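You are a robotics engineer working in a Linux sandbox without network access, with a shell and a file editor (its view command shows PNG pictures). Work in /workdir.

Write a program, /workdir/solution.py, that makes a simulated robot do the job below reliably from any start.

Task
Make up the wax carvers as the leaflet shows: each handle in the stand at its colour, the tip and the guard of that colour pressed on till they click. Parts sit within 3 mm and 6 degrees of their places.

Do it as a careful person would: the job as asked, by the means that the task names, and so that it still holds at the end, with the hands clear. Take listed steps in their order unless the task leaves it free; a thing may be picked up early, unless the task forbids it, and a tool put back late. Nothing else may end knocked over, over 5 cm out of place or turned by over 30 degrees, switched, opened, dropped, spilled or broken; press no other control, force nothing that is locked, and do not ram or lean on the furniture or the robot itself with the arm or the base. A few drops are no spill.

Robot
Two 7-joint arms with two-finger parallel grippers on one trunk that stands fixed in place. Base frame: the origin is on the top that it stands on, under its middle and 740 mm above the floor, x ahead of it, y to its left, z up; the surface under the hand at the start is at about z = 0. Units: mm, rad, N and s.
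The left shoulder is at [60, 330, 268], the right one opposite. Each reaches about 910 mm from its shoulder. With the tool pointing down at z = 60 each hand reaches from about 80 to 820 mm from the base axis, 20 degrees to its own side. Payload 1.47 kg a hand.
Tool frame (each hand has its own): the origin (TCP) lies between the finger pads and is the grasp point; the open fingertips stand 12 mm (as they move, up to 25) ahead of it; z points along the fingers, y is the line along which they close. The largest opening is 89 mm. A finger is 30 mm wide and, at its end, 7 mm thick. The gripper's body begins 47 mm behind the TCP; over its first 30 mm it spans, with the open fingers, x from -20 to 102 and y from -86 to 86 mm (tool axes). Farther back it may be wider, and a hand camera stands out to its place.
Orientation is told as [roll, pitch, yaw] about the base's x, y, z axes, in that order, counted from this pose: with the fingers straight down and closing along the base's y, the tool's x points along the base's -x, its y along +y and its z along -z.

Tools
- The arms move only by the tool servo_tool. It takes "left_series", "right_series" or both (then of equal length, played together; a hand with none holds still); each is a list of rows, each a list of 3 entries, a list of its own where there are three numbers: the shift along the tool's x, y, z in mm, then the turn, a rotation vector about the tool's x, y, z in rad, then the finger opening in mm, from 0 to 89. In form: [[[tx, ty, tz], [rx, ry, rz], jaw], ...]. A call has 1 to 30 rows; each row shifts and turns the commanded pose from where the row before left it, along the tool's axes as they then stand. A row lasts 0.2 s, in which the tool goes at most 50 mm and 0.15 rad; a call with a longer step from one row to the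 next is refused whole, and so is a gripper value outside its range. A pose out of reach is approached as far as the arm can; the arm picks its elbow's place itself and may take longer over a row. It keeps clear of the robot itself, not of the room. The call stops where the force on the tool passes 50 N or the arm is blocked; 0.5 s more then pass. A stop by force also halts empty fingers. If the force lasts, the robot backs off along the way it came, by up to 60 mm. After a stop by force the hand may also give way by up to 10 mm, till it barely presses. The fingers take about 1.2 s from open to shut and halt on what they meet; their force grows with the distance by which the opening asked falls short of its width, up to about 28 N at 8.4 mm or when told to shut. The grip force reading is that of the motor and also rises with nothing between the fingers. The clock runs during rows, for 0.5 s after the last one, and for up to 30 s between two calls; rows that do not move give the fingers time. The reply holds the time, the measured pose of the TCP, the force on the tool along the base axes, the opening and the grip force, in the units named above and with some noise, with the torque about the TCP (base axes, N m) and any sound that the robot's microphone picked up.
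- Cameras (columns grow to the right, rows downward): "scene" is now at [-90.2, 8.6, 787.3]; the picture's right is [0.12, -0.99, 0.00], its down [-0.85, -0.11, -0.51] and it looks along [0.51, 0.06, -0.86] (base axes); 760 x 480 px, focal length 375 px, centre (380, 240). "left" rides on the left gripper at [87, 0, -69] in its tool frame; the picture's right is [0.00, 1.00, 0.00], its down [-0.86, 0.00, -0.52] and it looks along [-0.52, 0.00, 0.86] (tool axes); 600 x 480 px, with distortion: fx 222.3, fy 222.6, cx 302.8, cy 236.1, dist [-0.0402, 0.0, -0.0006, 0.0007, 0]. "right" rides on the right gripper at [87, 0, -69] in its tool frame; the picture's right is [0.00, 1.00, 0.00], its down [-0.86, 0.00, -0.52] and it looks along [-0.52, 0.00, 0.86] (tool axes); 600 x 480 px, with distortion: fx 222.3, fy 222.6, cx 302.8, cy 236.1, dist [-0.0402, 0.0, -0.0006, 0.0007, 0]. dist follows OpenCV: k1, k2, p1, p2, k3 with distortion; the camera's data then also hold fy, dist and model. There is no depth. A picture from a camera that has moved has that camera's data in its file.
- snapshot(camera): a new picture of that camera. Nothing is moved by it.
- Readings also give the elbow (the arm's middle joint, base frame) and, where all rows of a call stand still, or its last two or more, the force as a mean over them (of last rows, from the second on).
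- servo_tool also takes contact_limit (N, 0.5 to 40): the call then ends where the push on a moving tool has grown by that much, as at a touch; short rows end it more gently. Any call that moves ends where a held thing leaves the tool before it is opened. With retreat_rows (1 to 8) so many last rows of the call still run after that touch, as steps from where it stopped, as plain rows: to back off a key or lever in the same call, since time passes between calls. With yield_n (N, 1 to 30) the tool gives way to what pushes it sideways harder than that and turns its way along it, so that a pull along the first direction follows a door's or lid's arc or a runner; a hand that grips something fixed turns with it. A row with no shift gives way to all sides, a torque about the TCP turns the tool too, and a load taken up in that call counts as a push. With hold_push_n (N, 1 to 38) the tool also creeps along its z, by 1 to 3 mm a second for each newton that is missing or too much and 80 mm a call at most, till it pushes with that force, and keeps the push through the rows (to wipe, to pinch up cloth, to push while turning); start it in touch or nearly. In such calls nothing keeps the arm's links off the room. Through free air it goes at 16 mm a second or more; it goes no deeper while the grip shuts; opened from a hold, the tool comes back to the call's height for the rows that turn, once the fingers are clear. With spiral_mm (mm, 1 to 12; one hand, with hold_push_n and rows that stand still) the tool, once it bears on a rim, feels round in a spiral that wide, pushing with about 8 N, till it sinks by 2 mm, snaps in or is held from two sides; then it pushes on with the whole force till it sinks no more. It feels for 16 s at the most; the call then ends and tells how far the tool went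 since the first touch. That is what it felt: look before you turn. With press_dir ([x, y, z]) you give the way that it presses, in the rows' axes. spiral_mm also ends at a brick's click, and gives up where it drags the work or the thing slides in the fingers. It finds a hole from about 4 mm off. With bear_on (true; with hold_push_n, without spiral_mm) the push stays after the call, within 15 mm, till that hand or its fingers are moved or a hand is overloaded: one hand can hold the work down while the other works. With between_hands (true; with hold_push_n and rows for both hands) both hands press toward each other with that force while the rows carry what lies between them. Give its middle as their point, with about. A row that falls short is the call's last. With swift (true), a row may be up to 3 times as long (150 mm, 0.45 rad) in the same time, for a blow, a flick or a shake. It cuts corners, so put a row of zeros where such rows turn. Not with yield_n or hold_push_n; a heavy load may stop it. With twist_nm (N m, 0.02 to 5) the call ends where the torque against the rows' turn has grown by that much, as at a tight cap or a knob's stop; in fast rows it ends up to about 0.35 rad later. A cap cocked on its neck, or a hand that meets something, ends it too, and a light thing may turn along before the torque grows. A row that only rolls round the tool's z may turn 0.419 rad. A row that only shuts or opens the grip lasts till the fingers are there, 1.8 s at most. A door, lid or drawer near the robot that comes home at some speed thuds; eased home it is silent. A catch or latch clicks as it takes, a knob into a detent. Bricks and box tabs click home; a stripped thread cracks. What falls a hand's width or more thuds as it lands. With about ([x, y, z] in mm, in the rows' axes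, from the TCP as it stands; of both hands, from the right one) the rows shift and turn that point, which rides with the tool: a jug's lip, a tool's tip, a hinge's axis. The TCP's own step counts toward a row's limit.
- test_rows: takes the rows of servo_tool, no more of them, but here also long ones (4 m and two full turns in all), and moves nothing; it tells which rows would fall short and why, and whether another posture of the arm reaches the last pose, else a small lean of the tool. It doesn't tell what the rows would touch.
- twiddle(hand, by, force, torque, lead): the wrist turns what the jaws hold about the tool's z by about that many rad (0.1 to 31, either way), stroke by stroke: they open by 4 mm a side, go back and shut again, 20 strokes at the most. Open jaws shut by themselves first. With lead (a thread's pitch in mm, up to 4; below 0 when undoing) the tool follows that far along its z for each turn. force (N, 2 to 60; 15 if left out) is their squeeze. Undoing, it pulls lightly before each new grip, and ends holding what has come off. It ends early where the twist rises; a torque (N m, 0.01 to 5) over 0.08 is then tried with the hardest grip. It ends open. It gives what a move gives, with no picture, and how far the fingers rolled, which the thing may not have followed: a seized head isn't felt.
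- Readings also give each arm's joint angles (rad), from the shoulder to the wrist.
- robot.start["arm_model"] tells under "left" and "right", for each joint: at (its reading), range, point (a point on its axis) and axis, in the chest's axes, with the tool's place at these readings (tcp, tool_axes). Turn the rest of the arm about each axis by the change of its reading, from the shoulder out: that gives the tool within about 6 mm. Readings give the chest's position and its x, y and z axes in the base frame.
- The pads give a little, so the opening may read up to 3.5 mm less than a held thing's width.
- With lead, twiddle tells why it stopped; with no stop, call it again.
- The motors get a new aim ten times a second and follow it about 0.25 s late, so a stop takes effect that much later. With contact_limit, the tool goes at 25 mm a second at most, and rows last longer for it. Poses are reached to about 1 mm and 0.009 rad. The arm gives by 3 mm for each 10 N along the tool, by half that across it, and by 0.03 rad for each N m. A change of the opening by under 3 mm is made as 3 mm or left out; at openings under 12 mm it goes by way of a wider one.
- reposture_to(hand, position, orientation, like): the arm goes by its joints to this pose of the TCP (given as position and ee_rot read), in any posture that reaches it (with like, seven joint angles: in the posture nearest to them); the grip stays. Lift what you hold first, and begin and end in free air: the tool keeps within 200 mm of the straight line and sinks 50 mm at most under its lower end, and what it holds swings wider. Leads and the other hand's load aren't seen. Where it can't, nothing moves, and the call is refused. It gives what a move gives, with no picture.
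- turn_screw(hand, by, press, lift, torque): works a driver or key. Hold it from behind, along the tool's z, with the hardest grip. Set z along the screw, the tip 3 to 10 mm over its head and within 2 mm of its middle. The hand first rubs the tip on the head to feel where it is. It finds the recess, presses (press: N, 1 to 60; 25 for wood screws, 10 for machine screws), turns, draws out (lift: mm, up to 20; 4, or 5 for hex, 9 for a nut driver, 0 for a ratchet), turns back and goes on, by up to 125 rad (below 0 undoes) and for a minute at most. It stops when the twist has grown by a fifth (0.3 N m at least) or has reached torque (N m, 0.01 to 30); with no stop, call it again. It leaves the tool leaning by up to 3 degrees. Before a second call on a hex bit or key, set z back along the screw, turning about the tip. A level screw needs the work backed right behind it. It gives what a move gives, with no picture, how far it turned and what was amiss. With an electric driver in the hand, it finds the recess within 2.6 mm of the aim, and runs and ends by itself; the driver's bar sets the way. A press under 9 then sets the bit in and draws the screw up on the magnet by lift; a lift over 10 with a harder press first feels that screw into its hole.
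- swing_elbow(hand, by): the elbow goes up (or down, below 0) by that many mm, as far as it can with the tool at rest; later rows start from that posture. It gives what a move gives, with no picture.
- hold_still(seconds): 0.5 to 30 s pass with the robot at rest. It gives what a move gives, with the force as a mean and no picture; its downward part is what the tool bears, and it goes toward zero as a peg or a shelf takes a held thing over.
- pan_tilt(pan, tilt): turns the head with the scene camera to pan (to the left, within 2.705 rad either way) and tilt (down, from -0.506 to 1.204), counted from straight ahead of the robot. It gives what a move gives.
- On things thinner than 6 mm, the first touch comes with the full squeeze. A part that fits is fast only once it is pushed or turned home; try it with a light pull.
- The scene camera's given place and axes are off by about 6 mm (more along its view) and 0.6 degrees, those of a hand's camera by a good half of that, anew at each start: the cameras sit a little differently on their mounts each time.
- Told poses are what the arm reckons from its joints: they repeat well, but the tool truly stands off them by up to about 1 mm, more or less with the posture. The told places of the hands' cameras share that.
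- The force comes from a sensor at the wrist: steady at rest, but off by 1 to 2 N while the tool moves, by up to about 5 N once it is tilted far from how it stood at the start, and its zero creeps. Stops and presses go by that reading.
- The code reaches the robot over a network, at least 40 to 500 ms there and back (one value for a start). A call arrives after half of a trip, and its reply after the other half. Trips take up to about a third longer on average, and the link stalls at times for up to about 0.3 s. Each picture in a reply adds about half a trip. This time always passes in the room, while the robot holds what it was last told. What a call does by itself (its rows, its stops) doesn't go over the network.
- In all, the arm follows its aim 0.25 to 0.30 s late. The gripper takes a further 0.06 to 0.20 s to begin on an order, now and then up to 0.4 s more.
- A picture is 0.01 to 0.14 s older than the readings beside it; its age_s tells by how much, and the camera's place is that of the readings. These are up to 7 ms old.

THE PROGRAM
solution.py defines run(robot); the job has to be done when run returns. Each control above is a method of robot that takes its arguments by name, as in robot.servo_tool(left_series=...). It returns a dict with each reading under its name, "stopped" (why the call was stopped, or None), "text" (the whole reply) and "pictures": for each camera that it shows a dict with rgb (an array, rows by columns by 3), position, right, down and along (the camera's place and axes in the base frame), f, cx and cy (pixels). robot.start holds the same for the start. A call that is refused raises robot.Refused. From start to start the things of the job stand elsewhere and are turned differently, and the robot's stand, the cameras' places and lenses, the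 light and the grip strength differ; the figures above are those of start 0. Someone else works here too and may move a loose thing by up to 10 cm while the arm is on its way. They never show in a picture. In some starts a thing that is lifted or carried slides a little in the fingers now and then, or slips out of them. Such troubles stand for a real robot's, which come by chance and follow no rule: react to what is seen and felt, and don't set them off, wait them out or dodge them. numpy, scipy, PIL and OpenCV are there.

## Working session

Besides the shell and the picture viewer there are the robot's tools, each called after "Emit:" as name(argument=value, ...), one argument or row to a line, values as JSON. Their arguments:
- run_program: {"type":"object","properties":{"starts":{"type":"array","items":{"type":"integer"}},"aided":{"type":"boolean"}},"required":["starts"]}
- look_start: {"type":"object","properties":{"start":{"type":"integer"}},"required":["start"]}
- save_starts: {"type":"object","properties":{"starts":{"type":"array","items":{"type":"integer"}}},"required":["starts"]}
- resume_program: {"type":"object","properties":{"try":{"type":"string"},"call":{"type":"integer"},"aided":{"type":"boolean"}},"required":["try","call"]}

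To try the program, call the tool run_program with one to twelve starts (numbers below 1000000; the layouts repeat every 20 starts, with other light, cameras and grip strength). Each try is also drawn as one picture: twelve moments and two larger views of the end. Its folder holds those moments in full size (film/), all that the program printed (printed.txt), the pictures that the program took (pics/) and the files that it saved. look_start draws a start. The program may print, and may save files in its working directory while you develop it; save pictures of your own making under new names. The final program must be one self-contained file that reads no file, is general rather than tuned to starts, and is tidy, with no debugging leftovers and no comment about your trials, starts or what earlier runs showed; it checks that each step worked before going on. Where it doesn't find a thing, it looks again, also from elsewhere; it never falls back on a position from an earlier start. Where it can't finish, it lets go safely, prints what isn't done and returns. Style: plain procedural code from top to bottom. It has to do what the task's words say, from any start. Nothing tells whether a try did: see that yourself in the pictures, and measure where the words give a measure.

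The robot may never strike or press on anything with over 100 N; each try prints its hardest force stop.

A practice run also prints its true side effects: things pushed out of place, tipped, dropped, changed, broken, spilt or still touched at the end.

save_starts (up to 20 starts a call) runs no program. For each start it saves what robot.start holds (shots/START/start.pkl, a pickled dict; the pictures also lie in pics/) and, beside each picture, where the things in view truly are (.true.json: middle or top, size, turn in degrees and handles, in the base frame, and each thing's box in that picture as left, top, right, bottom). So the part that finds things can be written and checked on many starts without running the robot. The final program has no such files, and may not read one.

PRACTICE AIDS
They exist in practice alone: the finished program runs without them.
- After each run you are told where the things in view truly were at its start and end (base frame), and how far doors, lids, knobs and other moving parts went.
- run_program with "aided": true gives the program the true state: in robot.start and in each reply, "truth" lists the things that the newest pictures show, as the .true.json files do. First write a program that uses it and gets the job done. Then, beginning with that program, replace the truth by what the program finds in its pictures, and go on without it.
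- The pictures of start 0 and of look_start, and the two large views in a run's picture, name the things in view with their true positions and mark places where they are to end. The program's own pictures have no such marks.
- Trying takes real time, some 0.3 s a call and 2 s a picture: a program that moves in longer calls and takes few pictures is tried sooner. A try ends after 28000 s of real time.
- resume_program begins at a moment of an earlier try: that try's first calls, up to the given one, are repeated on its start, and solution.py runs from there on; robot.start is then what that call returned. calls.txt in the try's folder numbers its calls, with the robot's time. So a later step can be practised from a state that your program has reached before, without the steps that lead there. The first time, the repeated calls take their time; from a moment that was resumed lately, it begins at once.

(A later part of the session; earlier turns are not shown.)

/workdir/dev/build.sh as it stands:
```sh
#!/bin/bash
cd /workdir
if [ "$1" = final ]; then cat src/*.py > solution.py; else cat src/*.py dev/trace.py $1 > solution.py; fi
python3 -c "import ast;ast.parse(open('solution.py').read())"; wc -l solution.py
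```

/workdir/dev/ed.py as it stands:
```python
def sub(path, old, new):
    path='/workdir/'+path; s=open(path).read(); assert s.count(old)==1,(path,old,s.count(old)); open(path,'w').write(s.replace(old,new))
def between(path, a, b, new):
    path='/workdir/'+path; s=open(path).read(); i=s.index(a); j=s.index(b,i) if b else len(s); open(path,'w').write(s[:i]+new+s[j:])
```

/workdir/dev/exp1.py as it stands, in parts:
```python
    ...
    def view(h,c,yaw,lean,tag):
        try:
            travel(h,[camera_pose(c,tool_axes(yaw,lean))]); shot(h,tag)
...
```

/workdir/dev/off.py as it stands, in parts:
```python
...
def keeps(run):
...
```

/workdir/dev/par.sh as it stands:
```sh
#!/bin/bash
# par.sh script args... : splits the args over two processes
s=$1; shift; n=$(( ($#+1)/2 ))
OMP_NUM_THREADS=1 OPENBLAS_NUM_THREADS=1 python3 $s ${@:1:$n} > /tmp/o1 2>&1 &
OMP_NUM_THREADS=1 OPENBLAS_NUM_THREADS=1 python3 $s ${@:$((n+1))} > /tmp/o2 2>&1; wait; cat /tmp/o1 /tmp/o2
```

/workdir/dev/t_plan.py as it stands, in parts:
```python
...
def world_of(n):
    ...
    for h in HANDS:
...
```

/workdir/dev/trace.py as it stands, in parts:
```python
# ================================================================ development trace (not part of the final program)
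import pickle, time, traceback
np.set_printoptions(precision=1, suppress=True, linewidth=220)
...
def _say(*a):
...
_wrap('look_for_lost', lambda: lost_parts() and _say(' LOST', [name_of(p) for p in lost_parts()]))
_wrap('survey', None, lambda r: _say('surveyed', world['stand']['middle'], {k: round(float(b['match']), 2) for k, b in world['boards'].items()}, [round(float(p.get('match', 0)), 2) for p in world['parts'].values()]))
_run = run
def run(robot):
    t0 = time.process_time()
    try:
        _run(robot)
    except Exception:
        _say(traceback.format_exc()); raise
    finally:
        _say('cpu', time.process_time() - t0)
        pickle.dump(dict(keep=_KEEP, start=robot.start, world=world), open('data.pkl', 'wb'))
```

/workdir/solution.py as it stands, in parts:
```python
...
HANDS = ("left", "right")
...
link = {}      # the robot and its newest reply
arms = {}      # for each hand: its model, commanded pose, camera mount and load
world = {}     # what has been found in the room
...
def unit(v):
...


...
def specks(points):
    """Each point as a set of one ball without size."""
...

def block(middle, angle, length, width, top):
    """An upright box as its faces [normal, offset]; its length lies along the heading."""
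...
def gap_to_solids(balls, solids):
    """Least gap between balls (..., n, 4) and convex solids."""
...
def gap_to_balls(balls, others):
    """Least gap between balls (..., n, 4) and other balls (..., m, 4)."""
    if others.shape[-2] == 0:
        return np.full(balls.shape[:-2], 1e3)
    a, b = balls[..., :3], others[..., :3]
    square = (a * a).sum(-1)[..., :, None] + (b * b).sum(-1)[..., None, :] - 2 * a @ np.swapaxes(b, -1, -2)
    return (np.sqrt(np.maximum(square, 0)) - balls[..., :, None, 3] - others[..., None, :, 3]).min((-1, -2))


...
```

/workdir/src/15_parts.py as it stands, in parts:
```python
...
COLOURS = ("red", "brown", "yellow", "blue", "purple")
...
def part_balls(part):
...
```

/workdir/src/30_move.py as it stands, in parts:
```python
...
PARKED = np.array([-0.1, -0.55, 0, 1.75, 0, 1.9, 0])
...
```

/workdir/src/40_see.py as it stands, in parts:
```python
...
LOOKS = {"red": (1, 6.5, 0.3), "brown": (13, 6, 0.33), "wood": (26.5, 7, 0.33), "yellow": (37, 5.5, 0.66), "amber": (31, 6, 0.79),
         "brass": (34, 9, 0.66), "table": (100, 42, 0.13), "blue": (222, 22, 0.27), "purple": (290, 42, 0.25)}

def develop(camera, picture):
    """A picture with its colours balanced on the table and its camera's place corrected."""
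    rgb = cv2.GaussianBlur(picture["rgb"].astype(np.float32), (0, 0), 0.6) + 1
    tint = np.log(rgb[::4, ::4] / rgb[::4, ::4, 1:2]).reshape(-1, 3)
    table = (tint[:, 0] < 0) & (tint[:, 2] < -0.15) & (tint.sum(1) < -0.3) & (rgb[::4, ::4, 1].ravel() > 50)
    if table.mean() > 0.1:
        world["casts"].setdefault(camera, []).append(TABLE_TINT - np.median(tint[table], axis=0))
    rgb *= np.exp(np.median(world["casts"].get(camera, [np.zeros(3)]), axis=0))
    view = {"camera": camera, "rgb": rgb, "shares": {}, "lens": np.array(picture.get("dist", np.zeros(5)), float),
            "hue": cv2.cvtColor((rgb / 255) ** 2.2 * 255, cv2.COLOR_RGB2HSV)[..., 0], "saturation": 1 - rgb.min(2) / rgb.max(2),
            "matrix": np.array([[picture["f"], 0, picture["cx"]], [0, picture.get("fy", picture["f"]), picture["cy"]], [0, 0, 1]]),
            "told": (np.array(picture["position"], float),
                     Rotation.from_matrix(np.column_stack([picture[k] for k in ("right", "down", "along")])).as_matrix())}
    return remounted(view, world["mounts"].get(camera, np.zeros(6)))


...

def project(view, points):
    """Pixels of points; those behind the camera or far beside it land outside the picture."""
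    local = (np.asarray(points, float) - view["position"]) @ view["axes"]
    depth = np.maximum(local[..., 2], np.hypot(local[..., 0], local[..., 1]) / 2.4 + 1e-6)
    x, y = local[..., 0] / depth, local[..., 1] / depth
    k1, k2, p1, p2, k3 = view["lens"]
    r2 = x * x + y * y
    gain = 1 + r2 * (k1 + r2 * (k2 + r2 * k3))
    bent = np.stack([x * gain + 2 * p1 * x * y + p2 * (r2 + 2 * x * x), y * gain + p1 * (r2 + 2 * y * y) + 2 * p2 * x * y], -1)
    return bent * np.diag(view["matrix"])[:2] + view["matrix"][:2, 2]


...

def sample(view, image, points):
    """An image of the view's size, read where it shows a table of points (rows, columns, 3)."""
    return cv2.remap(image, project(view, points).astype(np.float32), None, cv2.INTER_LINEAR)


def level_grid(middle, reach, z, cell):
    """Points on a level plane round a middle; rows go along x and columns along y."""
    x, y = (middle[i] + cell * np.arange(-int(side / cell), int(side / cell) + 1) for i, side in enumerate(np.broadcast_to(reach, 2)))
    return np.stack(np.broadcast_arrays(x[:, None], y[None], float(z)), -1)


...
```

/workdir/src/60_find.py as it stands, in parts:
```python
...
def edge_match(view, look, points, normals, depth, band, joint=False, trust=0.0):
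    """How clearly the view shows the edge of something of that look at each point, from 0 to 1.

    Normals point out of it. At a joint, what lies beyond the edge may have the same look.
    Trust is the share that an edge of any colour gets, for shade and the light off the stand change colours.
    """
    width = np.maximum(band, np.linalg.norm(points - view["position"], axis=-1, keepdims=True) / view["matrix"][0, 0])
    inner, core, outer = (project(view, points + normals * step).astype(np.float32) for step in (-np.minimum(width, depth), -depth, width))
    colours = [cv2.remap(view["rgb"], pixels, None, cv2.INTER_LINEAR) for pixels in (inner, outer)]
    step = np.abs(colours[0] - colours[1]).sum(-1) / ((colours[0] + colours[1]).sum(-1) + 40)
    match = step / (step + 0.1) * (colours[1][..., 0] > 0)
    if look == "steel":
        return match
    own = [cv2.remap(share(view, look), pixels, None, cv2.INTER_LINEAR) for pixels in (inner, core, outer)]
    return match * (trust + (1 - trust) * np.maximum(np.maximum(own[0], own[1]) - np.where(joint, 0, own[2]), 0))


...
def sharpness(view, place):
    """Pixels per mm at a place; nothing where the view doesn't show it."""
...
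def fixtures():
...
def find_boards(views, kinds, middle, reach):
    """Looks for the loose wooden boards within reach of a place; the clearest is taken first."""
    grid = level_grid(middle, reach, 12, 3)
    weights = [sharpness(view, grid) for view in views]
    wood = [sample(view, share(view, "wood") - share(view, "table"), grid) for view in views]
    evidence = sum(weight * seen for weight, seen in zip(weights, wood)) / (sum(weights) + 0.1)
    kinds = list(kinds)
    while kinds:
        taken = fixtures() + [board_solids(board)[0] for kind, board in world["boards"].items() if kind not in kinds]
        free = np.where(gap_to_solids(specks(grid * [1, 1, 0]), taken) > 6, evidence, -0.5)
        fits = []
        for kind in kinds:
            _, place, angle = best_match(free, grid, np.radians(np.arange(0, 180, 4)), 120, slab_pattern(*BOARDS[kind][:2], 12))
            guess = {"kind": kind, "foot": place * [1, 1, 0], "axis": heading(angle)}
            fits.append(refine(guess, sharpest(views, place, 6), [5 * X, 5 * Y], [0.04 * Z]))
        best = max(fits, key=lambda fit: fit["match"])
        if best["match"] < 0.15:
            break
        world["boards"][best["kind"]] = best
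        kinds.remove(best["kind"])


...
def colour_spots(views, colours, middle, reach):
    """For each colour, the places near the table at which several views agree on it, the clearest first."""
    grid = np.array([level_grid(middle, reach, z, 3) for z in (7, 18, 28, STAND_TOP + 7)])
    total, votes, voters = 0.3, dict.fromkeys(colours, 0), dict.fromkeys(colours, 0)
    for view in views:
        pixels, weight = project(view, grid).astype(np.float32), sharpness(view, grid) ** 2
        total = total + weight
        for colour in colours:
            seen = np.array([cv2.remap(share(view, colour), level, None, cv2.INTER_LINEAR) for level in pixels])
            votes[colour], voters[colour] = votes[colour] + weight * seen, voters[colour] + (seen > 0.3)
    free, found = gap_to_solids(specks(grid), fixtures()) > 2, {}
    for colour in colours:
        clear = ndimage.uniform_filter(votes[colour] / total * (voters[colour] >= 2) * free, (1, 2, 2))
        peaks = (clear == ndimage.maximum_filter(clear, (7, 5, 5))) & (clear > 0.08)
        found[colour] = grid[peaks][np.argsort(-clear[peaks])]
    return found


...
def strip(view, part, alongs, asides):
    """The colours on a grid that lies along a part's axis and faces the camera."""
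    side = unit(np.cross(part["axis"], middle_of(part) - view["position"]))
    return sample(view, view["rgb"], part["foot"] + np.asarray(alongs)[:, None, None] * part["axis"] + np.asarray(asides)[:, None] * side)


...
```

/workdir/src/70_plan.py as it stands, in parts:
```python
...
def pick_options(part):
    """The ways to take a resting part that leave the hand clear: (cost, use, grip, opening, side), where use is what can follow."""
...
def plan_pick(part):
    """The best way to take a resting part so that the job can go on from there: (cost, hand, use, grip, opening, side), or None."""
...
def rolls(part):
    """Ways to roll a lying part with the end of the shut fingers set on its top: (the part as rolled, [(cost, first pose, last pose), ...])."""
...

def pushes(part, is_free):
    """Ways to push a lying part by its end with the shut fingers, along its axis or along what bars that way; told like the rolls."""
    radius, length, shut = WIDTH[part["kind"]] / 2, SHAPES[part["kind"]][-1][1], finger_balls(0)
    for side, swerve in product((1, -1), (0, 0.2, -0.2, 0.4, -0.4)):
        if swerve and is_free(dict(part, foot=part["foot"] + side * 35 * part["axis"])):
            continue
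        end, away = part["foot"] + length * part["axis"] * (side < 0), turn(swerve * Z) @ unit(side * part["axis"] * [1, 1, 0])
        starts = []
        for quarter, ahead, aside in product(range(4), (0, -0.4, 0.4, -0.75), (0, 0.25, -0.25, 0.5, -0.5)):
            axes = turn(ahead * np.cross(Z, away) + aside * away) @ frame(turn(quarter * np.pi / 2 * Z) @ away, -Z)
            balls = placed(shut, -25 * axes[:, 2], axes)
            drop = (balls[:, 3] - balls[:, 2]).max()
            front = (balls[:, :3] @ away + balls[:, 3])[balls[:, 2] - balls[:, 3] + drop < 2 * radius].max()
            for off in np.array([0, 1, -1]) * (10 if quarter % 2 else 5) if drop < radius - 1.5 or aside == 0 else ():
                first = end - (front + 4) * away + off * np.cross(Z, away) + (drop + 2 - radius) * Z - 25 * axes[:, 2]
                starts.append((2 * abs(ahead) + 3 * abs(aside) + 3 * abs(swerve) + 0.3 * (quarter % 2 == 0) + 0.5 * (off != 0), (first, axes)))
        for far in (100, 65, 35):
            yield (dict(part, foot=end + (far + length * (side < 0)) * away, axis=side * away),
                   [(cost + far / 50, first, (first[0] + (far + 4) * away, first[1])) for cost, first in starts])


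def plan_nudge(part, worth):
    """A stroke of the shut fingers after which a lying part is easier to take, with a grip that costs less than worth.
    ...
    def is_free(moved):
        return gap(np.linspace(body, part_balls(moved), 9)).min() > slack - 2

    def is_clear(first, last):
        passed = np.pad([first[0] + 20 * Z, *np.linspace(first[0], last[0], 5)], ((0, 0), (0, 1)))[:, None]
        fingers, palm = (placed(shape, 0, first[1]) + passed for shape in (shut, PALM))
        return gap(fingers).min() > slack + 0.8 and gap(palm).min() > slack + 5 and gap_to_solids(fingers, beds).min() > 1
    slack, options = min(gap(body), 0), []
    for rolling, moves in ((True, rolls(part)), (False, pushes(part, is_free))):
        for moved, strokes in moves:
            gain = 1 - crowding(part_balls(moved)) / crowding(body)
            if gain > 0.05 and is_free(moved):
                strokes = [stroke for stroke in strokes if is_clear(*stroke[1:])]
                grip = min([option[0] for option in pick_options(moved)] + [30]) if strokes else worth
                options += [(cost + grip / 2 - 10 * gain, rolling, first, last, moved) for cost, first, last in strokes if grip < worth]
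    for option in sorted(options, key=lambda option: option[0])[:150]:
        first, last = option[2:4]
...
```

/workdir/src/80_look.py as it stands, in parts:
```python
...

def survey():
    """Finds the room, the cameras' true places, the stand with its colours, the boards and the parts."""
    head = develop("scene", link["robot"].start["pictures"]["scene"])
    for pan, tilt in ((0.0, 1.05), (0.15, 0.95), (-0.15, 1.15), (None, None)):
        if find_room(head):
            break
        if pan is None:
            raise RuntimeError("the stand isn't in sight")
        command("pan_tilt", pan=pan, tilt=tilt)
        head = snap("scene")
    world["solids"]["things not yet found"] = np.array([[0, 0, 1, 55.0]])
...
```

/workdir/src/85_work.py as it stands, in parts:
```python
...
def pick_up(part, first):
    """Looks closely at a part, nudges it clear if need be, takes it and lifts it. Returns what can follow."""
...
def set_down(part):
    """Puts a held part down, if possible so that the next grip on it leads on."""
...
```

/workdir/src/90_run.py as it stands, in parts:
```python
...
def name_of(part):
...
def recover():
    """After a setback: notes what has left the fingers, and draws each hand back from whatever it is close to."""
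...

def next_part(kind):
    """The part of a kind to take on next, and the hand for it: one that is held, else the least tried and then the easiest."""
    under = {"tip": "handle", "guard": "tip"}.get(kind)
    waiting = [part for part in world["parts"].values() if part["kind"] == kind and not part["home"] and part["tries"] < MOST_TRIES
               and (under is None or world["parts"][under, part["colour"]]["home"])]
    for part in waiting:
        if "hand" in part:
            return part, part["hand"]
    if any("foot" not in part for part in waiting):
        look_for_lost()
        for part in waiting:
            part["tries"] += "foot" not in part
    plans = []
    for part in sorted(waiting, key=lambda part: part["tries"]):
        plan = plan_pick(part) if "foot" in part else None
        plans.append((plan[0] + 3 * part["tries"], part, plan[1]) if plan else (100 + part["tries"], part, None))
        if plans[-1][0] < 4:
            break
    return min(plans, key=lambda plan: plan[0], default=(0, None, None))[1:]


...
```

View /workdir/pics/a.png

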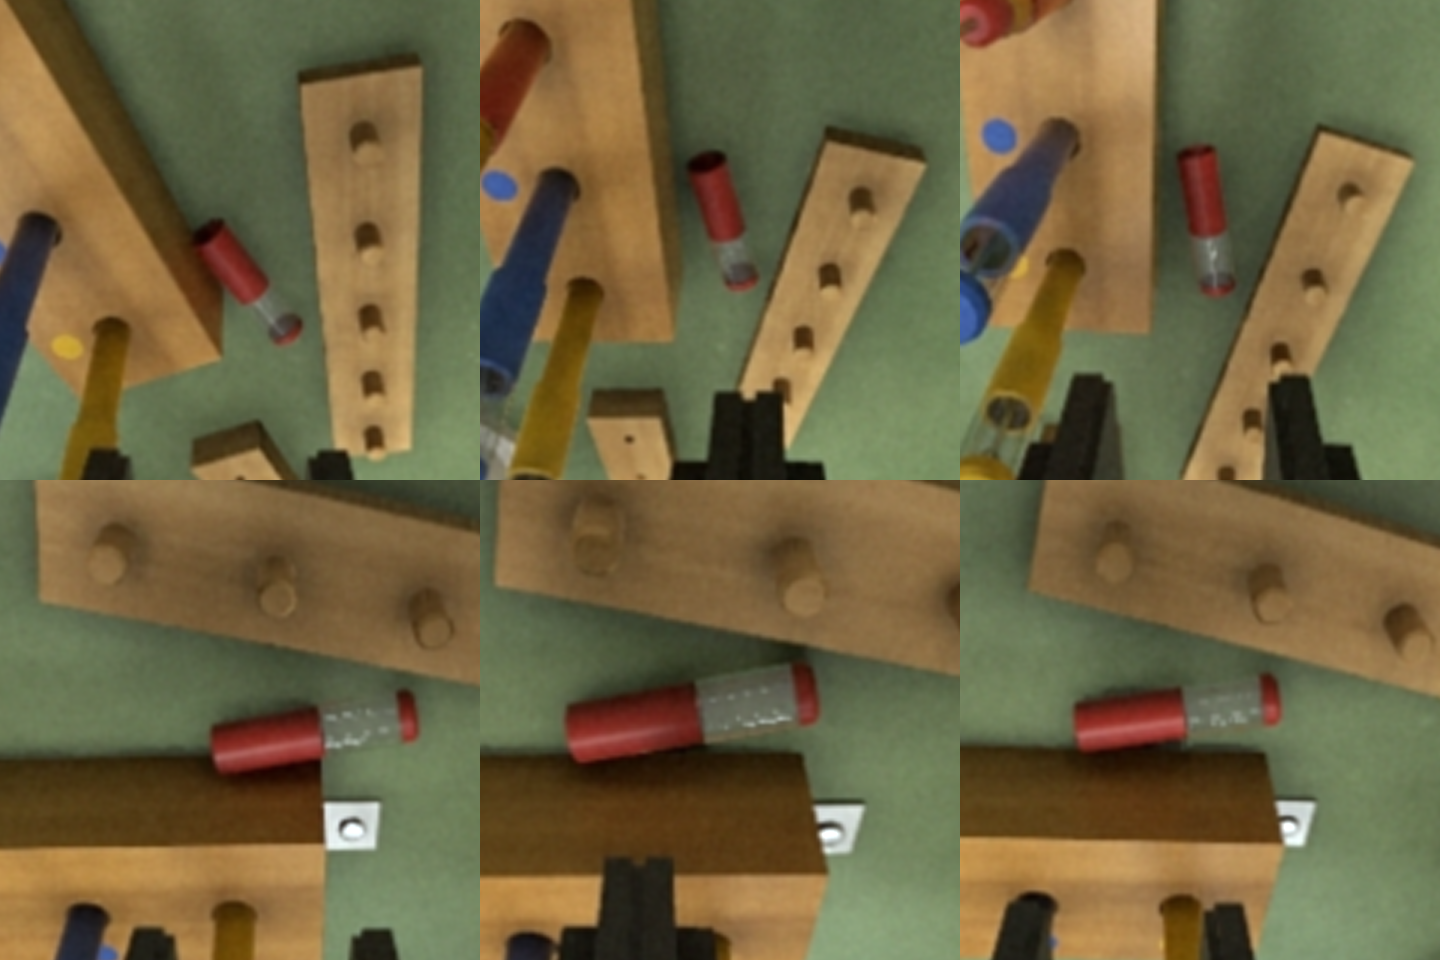

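```bash
cd /workdir && cat > dev/x9.py <<'EOF'
_n=__name__; __name__='x'
exec(open('/workdir/dev/t_plan.py').read())
def best(p): return min([o[0] for o in pick_options(p)]+[99])
for n in sys.argv[1:]:
    world_of(n); out=[]
    for p in world['parts'].values():
        g=float(gap_to_solids(part_balls(p),[world['solids']['stand']]))
        if g<70:
            a=best(p); world['solids']['c']=block(world['stand']['middle'],world['stand']['angle'],208,16,156); b=best(p); del world['solids']['c']
            out.append(f"{p['kind'][0]}{p['colour'][:2]} gap {g:.0f} {a:.0f}->{b:.0f}")
    print(n,' | '.join(out),flush=True)
EOF
dev/par.sh dev/x9.py $(ls dev/worlds | sed 's/.pkl//'); cat > dev/x10.py <<'EOF'
exec(open('/workdir/dev/off.py').read())
K=[k for k in keeps('031_start116') if k['tag']=='refresh' and k['part']['kind']=='guard' and k['part']['colour']=='red']
for h in HANDS: arms[h]['holes']=K[0]['holes'][h]; link['reply'][h+'_joint angles']=PARKED.copy()
p=world['parts']['guard','red']; p['failed']=[]
for q in world['parts'].values():
    if q is not p: q.pop('foot')
for foot,axis in (((233.3,-141.9,8),(0.19,-0.98,0)),((241.1,-111.2,8),(0.2,-0.98,0))):
    p.update(foot=np.array(foot),axis=unit(axis))
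    for i in range(4):
        o=plan_pick(p); print(p['foot'],p['axis'],o and (round(o[0],1),o[1],o[2],o[3][0],o[4]))
        if o and o[0]<14: break
        r=plan_nudge(p,o[0]-2 if o else 99)
        if r is None: print('no nudge'); break
        print('  nudge',r[0],r[1],r[2][0],r[2][1][:,2],r[2][1][:,0],r[3][0]); p.update(r[4])
EOF
python3 dev/x10.py
```

```text
20 tre gap 34 1->1
21 hre gap 21 2->2 | hbr gap 13 2->2 | hye gap 45 2->2 | tre gap 64 1->1
22 tye gap 70 1->1
23 gbr gap 51 5->5
24 
25 hre gap 23 2->2 | hbr gap 59 2->2 | tye gap 62 1->1 | gre gap 56 1->1 | gbr gap 45 1->1 | gye gap 20 1->1
26 hre gap 41 2->2 | hbr gap 70 2->2 | gye gap 66 1->1
27 
28 hre gap 47 1->1 | gye gap 65 1->1
29 hre gap 25 1->1 | hbr gap 41 2->2 | tre gap 43 1->1
30 
31 hre gap 42 2->2 | gye gap 65 1->1
32 hre gap 62 2->2 | tre gap 53 1->1 | tbr gap 61 1->1 | tye gap 37 1->1 | gye gap 58 1->1
33 hre gap 32 1->3 | hbr gap 57 2->2
34 tre gap 36 1->1 | tye gap 65 1->1
35 hre gap 67 1->1 | gbr gap 37 4->4
36 hre gap 53 1->1 | gre gap -0 99->99 | gbr gap 4 2->10
37 
38 tre gap 64 1->1 | tbr gap 59 1->1 | tye gap 45 1->1 | gye gap 26 1->1
[ 233.3 -141.9    8. ] [ 0.19 -0.98  0.  ] (np.float64(23.6), 'left', 'move', array([-46.62,   0.  ,  40.51]), 22)
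  nudge left False [ 241.77 -220.38   27.  ] [ 0.  0. -1.] [-0.98  0.21  0.  ] [ 263.3  -118.63   27.  ]
[279.03 -44.28   8.  ] [-0.21 -0.98 -0.  ] (np.float64(1.3), 'right', 'pass', array([12. ,  0. , 18.5]), 32)
[ 241.1 -111.2    8. ] [ 0.2  -0.98  0.  ] (np.float64(26.9), 'right', 'move', array([34.8 ,  0.  , 54.37]), 22)
no nudge
```

```bash
cd /workdir && cp -r src /tmp/src_031 && grep -n "share(\|\"hue\"\|saturation\|\"shares\"" src/*.py | cut -c1-190; cat dev/t_find.py | head -40; cat dev/aid.py | head -20
```

```text
src/40_see.py:7:# Hue in linear light (degrees), how far from it still counts, and the least saturation. Light off the wood warms yellow to amber.
src/40_see.py:20:    view = {"camera": camera, "rgb": rgb, "shares": {}, "lens": np.array(picture.get("dist", np.zeros(5)), float),
src/40_see.py:21:            "hue": cv2.cvtColor((rgb / 255) ** 2.2 * 255, cv2.COLOR_RGB2HSV)[..., 0], "saturation": 1 - rgb.min(2) / rgb.max(2),
src/40_see.py:52:def share(view, look):
src/40_see.py:54:    if look not in view["shares"]:
src/40_see.py:56:        off = ((view["hue"] - hue + 180) % 360 - 180) / spread
src/40_see.py:57:        vivid, lit = np.clip((view["saturation"] - least) / 0.12 + 0.5, 0, 1), np.clip(view["rgb"].max(2) / 10 - 1.2, 0, 1)
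src/40_see.py:59:        view["shares"][look] = np.maximum(match, share(view, "amber")) if look == "yellow" else match
src/40_see.py:60:    return view["shares"][look]
src/50_room.py:8:    wood = sample(view, share(view, "wood") - share(view, "table"), grid)
src/50_room.py:18:    table = sample(view, share(view, "table"), grid)
src/60_find.py:22:    own = [cv2.remap(share(view, look), pixels, None, cv2.INTER_LINEAR) for pixels in (inner, core, outer)]
src/60_find.py:116:    wood = [sample(view, share(view, "wood") - share(view, "table"), grid) for view in views]
src/60_find.py:143:        return sum(sample(view, share(view, colour), places).sum() for view in sharpest(views, places[0, 2]) for colour in COLOURS)
src/60_find.py:158:            seen = np.array([cv2.remap(share(view, colour), level, None, cv2.INTER_LINEAR) for level in pixels])
src/60_find.py:289:    brass = sample(view, np.maximum(share(view, "brass"), share(view, "wood")), grid)
src/80_look.py:67:    return max([sample(view, share(view, "table"), points).sum() for view in views], default=0) > 2.5
src/80_look.py:73:    return any(sample(view, share(view, "table") + share(view, "wood") - share(view, part["colour"]), middle)[0, 0] > 0.6 for view in views)
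exec(open('/workdir/dev/off.py').read())
import os; os.makedirs('/workdir/dev/worlds',exist_ok=True)
for run in [r for r in RUNS if r.split('start')[1] in sys.argv[1:]]:
    D,V,T=scene(run,('parked','stand','survey','close')); t0=time.time()
    link['dbg']=[]; find_boards([v for v in V if v['tag']!='close'],BOARDS,(300,0),(330,600))
    tell_boards_apart([v for v in V if v['tag']!='close'])
    out=[]
    for k,b in world['boards'].items():
        t=[t for t in T if t['name']==k][0]; out.append(f"{k} {b['match']:.2f} e{np.linalg.norm(b['foot'][:2]-t['centre'][:2]):.1f} a{(np.degrees(np.arctan2(b['axis'][1],b['axis'][0]))-t['yaw']+90)%180-90:.1f}")
    print(run[-2:],[o for o in out if float(o.split(' e')[-1].split()[0])>3],end='')
    S=colour_spots(V,COLOURS,(300,0),(330,600))
    for k in ('handle','guard','tip'):
        out=[]
        for c in COLOURS:
            p=world['parts'][k,c]; f=search(p,V,S[c]); fits=link['dbg']
            if f is None: out.append(f'{c}: none'); continue
            p.update(f); e,t=error(p,T)
            other=[g['match'] for g in fits if np.linalg.norm(g['foot']-f['foot'])>12]
            if k=='tip': other=sorted(refine(dict(p, foot=foot, axis=Z), sharpest(V, foot), [2 * X, 2 * Y], [], tries=48)['match'] for foot in block_places(world["boards"]["tip block"]))[-2:-1]
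            if k!='tip' and (c!='yellow' or k=='guard') and np.linalg.norm(e)<3: continue
            out.append(f"{f['match']:.2f}/{max(other,default=0):.2f} e{np.linalg.norm(e):.1f}"+(f" z{f['axis'][2]:.2f}" if 0.01<abs(f['axis'][2])<.99 or (k=='tip')!=(f['axis'][2]>.5) else '')+(" FLIP" if k=='handle' and f['axis'][0]<0 else ''))
        print('   ',k[0],' | '.join(out),end='\n' if k=='tip' else '')
    pickle.dump(dict(world=world,T=T),open(f'/workdir/dev/worlds/{run[-2:]}.pkl','wb'))
print('   time',round(time.time()-t0,1))

import pickle
def setup(robot):
    link.clear(); arms.clear(); world.clear()
    link.update(robot=robot, reply=robot.start, clicked=False)
    if 'arm_model' not in robot.start: robot.start['arm_model']=pickle.load(open('/workdir/shots/1/start.pkl','rb'))['arm_model']
    world.update(parts={}, boards={}, solids={"table": np.array([[0, 0, 1, 0.0]])}, casts={}, mounts={})
    for h in HANDS:
        read_arm_model(h); arms[h].update(aim=measured_pose(h), jaw=89.0)
NAMES=dict(ball='red',needle='brown',loop='yellow',hook='blue',spoon='purple')
def truth(cam='scene'):
    return link['robot'].snapshot(camera=cam)['truth']
def brief(r=None):
    r=r or link['reply']
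    print('   |', ' | '.join(l for l in r['text'].split('\n') if not any(k in l for k in('joint','elbow','chest','head pan','ee_rot'))))
def leaflet_solid(front, angle):
    n=heading(angle); s=heading(angle+np.pi/2); lean=np.radians(25)
    face=-n*np.cos(lean)+Z*np.sin(lean)
    return np.array([[*face, face@front],[*s,s@front+210],[*-s,-s@front+210],[0,0,1,267],[*n,n@front+195]])
def camera_pose(camera_position, axes):
```

```bash
cd /workdir && python3 - <<'EOF'
exec(open('/workdir/dev/ed.py').read())
import re,glob
between('src/10_head.py','''    a, b = balls[..., :3], others[..., :3]''',None,'''    a, b = np.float32(balls[..., :3]), np.float32(others[..., :3])
    gaps = -2 * a @ np.swapaxes(b, -1, -2)
    gaps += (a * a).sum(-1)[..., :, None]
    gaps += (b * b).sum(-1)[..., None, :]
    np.sqrt(np.abs(gaps, out=gaps), out=gaps)
    gaps -= np.float32(others[..., None, :, 3])
    return (gaps.min(-1) - balls[..., 3]).min(-1)
''')
between('src/40_see.py','def share(view, look):','def project(','')
sub('src/40_see.py','''def develop(camera, picture):''','''def look_maps(rgb):
    """For each look a picture that tells, from 0 to 255, how well each pixel has it."""
    hues = cv2.cvtColor((rgb / 255) ** 2.2 * 255, cv2.COLOR_RGB2HSV)[..., 0]
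    saturation, lit, maps = 1 - rgb.min(2) / rgb.max(2), np.clip(rgb.max(2) / 10 - 1.2, 0, 1), {}
    for look, (hue, spread, least) in LOOKS.items():
        off = ((hues - hue + 180) % 360 - 180) / spread
        maps[look] = np.uint8(0.5 + 255 * lit * np.clip(2.5 - 2 * np.abs(off), 0, 1) * np.clip((saturation - least) / 0.12 + 0.5, 0, 1))
    return dict(maps, yellow=np.maximum(maps["yellow"], maps["amber"]))


def develop(camera, picture):''')
sub('src/40_see.py','''"shares": {}, "lens": np.array(picture.get("dist", np.zeros(5)), float),
            "hue": cv2.cvtColor((rgb / 255) ** 2.2 * 255, cv2.COLOR_RGB2HSV)[..., 0], "saturation": 1 - rgb.min(2) / rgb.max(2),
''','''"maps": look_maps(rgb), "lens": np.array(picture.get("dist", np.zeros(5)), float),
''')
between('src/40_see.py','def sample(view, image, points):','def level_grid(','''def read(image, pixels):
    return cv2.remap(image, np.float32(pixels), None, cv2.INTER_LINEAR)


def sample(view, points):
    """The colours that a view shows at a table of points (rows, columns, 3)."""
    return read(view["rgb"], project(view, points))


def share(view, look, points):
    """How well a view has that look at a table of points, from 0 to 1."""
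    return read(view["maps"][look], project(view, points)) / 255


''')
for f in glob.glob('src/*.py'):
    s=open(f).read()
    s=s.replace('sample(view, view["rgb"], ','sample(view, ')
    s=s.replace('sample(view, share(view, "wood") - share(view, "table"), grid)','share(view, "wood", grid) - share(view, "table", grid)')
    s=re.sub(r'sample\(view, share\(view, ("table"|colour)\), (\w+)\)',r'share(view, \1, \2)',s)
    open(f,'w').write(s)
sub('src/60_find.py','''(project(view, points + normals * step).astype(np.float32) for step in (-np.minimum(width, depth), -depth, width))
    colours = [cv2.remap(view["rgb"], pixels, None, cv2.INTER_LINEAR) for pixels in (inner, outer)]''','''(project(view, points + normals * step) for step in (-np.minimum(width, depth), -depth, width))
    colours = [read(view["rgb"], pixels) for pixels in (inner, outer)]''')
sub('src/60_find.py','cv2.remap(share(view, look), pixels, None, cv2.INTER_LINEAR)','read(view["maps"][look], pixels) / 255')
sub('src/60_find.py','sample(view, np.maximum(share(view, "brass"), share(view, "wood")), grid)','np.maximum(share(view, "brass", grid), share(view, "wood", grid))')
sub('src/60_find.py','''        pixels, weight = project(view, grid).astype(np.float32), sharpness(view, grid) ** 2
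''','''        pixels, weight = [project(view, level) for level in grid], np.float32([sharpness(view, level) for level in grid]) ** 2
''')
sub('src/60_find.py','''            seen = np.array([cv2.remap(share(view, colour), level, None, cv2.INTER_LINEAR) for level in pixels])
            votes[colour], voters[colour] = votes[colour] + weight * seen, voters[colour] + (seen > 0.3)
    free, found = gap_to_solids(specks(grid), fixtures()) > 2, {}''','''            seen = np.float32([read(view["maps"][colour], level) for level in pixels]) / 255
            votes[colour], voters[colour] = votes[colour] + weight * seen, voters[colour] + np.uint8(seen > 0.3)
    free, found = np.array([gap_to_solids(specks(level), fixtures()) > 2 for level in grid]), {}''')
sub('src/60_find.py','''    weights = [sharpness(view, grid) for view in views]
    wood = [share(view, "wood", grid) - share(view, "table", grid) for view in views]
    evidence = sum(weight * seen for weight, seen in zip(weights, wood)) / (sum(weights) + 0.1)
''','''    evidence = sum(sharpness(view, grid) * (share(view, "wood", grid) - share(view, "table", grid)) for view in views)
    evidence /= sum(sharpness(view, grid) for view in views) + 0.1
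''')
sub('src/80_look.py','''any(sample(view, share(view, "table") + share(view, "wood") - share(view, part["colour"]), middle)[0, 0] > 0.6 for view in views)''',
 '''any(share(view, "table", middle) + share(view, "wood", middle) - share(view, part["colour"], middle) > 0.6 for view in views)''')
sub('src/70_plan.py','''def pushes(part, is_free):
    """Ways to push a lying part by its end with the shut fingers, along its axis or along what bars that way; told like the rolls."""''','''def pushes(part):
    """Ways to push a lying part by its end with the shut fingers, about along its axis; told like the rolls."""''')
sub('src/70_plan.py','''        if swerve and is_free(dict(part, foot=part["foot"] + side * 35 * part["axis"])):
            continue
''','')
sub('src/70_plan.py','''            yield (dict(part, foot=end + (far + length * (side < 0)) * away, axis=side * away),
''','''            yield (dict(part, foot=part["foot"] + far * away),
''')
sub('src/70_plan.py','pushes(part, is_free))','pushes(part))')
sub('src/90_run.py','''def next_part(kind):''','''def make_room():
    """Moves the guards that lie right beside the stand further out, while no carver is yet in the hands' way."""
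    for colour, _ in product(COLOURS, range(3)):
        guard = world["parts"]["guard", colour]
        try:
            if "hand" not in guard and "foot" in guard and gap_to_solids(part_balls(guard), [world["solids"]["stand"]]) < 15:
                pick_up(guard, None)
            if "hand" in guard:
                set_down(guard)
        except (RuntimeError, link["robot"].Refused) as trouble:
            print(f"setback with {name_of(guard)}: {trouble}")
            recover()


def next_part(kind):''')
sub('src/90_run.py','''        survey()
''','''        survey()
        make_room()
''')
sub('dev/trace.py','''_say('cpu', time.process_time() - t0)''','''_say('cpu', round(time.process_time() - t0), 'rss', resource.getrusage(resource.RUSAGE_SELF).ru_maxrss // 1024)''')
sub('dev/trace.py','import pickle, time, traceback','import pickle, time, traceback, resource')
sub('dev/trace.py',"_say('surveyed', ","_say('surveyed rss', resource.getrusage(resource.RUSAGE_SELF).ru_maxrss // 1024, ")
EOF
grep -n "share(\|sample(" src/*.py | cut -c1-170; python3 dev/lint.py; python3 dev/x10.py; python3 dev/v11.py 2>&1 | tail -6 | cut -c1-200
```

```text
src/40_see.py:82:def sample(view, points):
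src/40_see.py:87:def share(view, look, points):
src/50_room.py:8:    wood = share(view, "wood", grid) - share(view, "table", grid)
src/50_room.py:18:    table = share(view, "table", grid)
src/50_room.py:46:    rgb = np.clip(sample(view, grid), 0, 254).astype(np.uint8)
src/50_room.py:70:            rgb, radius = sample(view, patch), np.linalg.norm(patch - hole, axis=-1)
src/50_room.py:114:    hues = np.hstack([cv2.cvtColor((sample(view, patches) / 255) ** 2.2, cv2.COLOR_RGB2HSV)[..., 0] for view in views])
src/60_find.py:115:    evidence = sum(sharpness(view, grid) * (share(view, "wood", grid) - share(view, "table", grid)) for view in views)
src/60_find.py:142:        return sum(share(view, colour, places).sum() for view in sharpest(views, places[0, 2]) for colour in COLOURS)
src/60_find.py:261:    return sample(view, part["foot"] + np.asarray(alongs)[:, None, None] * part["axis"] + np.asarray(asides)[:, None] * side)
src/60_find.py:287:    light = sample(view, grid)[..., :2].mean(-1)
src/60_find.py:288:    brass = np.maximum(share(view, "brass", grid), share(view, "wood", grid))
src/80_look.py:67:    return max([share(view, "table", points).sum() for view in views], default=0) > 2.5
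src/80_look.py:73:    return any(share(view, "table", middle) + share(view, "wood", middle) - share(view, part["colour"], middle) > 0.6 for view in views)
unused globals ['run']
long lines []
blank runs []
[ 233.3 -141.9    8. ] [ 0.19 -0.98  0.  ] (np.float64(23.6), 'left', 'move', array([-46.62,   0.  ,  40.51]), 22)
  nudge left False [ 241.77 -220.38   27.  ] [ 0.  0. -1.] [-0.98  0.21  0.  ] [ 263.3  -118.63   27.  ]
[254.   -44.07   8.  ] [ 0.19 -0.98  0.  ] (np.float64(12.4), 'right', 'move', array([35.35,  0.  , 36.41]), 22)
[ 241.1 -111.2    8. ] [ 0.2  -0.98  0.  ] (np.float64(26.9), 'right', 'move', array([34.8 ,  0.  , 54.37]), 22)
  nudge left False [ 248.47 -198.87   29.78] [ 0.08  0.38 -0.92] [0.18 0.9  0.39] [269.   -96.92  29.78]
[260.84 -13.17   8.  ] [ 0.2  -0.98  0.  ] (np.float64(3.0), 'right', 'pass', array([12. ,  0. , 18.5]), 26)
029_start49 TRUE sbr:52/62/42 sye:43/43/43 rbr:64/71/55 sbl:57/64/50 rbl:60/63/57 spu:60/61/60 rye:55/53/56 rye:56/54/58 sye:38/27/49 rpu:59/63/55 rpu:64/62/67 rbl:52/64/40 sbl:61/62/59 rye:39/28/50 s
     FALSE sye:35/33/37 rye:5/0/9 rbl:7/0/15 rye:9/0/19 rye:6/0/13 rye:17/1/33
029_start53 TRUE sbr:34/31/38 sbl:42/51/33 spu:52/50/53 rpu:63/59/68 rpu:61/54/69 rpu:62/55/70 rpu:64/57/71 rbr:60/61/59 rbr:56/61/50 rbr:18/0/37 sbr:62/67/57 rbr:54/63/45 rye:68/65/71 rbl:64/67/60 rb
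     FALSE sye:37/27/47 sbl:34/26/42 rbl:34/28/41 rbl:19/12/26 sbl:36/50/20 rbl:25/12/39 sbl:41/28/54
029_start55 TRUE spu:52/54/49 rpu:65/66/64 spu:64/61/67
     FALSE rpu:20/0/40
```

```bash
cd /workdir && dev/build.sh && timeout 570 dev/par.sh dev/t_drop.py 20 25 26 28 33 36 2>&1 | cut -c1-170 | tail -40
```

```text
2044 solution.py
20 handle [133. 438.] [ 0.1 -1. ] part 53 options 80 4
20 tip [461.  81.] ['r13'] -> (12, 'move') 1
20 guard [203. -50.] ['p100'] -> (6, 'pass') 12
25 tip [ 148. -260.] ['r6'] -> None 4
25 tip [ 150. -265.] [-0.9 -0.4] tip block 7 options 0 4
26 handle [ 557. -340.] ['r25'] -> (13, 'move') 2
26 handle [565. 397.] ['r9', 'r13', 'p100'] -> (2, 'pass') 9
26 tip [207. 361.] ['p65'] -> (1, 'pass') 4
26 guard [292. 561.] ['p100', 'r25'] -> (13, 'pass') 19
[(('guard', 'move'), 3), (('guard', 'pass'), 9), (('handle', 'move'), 2), (('handle', 'pass'), 9), (('handle', None), 1), (('tip', 'move'), 6), (('tip', 'pass'), 5), (('t
28 handle [525.   3.] ['r18', 'r25'] -> (12, 'move') 4
28 handle [233. 406.] ['r13'] -> (4, 'pass') 3
33 tip [331.  98.] ['r6', 'p100'] -> (2, 'pass') 2
33 tip [ 150. -357.] [1.  0.2] tip block 0 options 22 3
36 handle [127. -64.] ['r9', 'r4'] -> None 12
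36 handle [118. -54.] [-0.7 -0.7] stand 11 options 56 12
36 guard [ 384. -227.] ['p100'] -> (3, 'pass') 10
36 guard [ 124. -300.] [-0.3  0.9] tip block 36 options 475 17
[(('guard', 'move'), 1), (('guard', 'pass'), 10), (('guard', None), 1), (('handle', 'move'), 1), (('handle', 'pass'), 10), (('handle', None), 1), (('tip', 'move'), 2), ((
```

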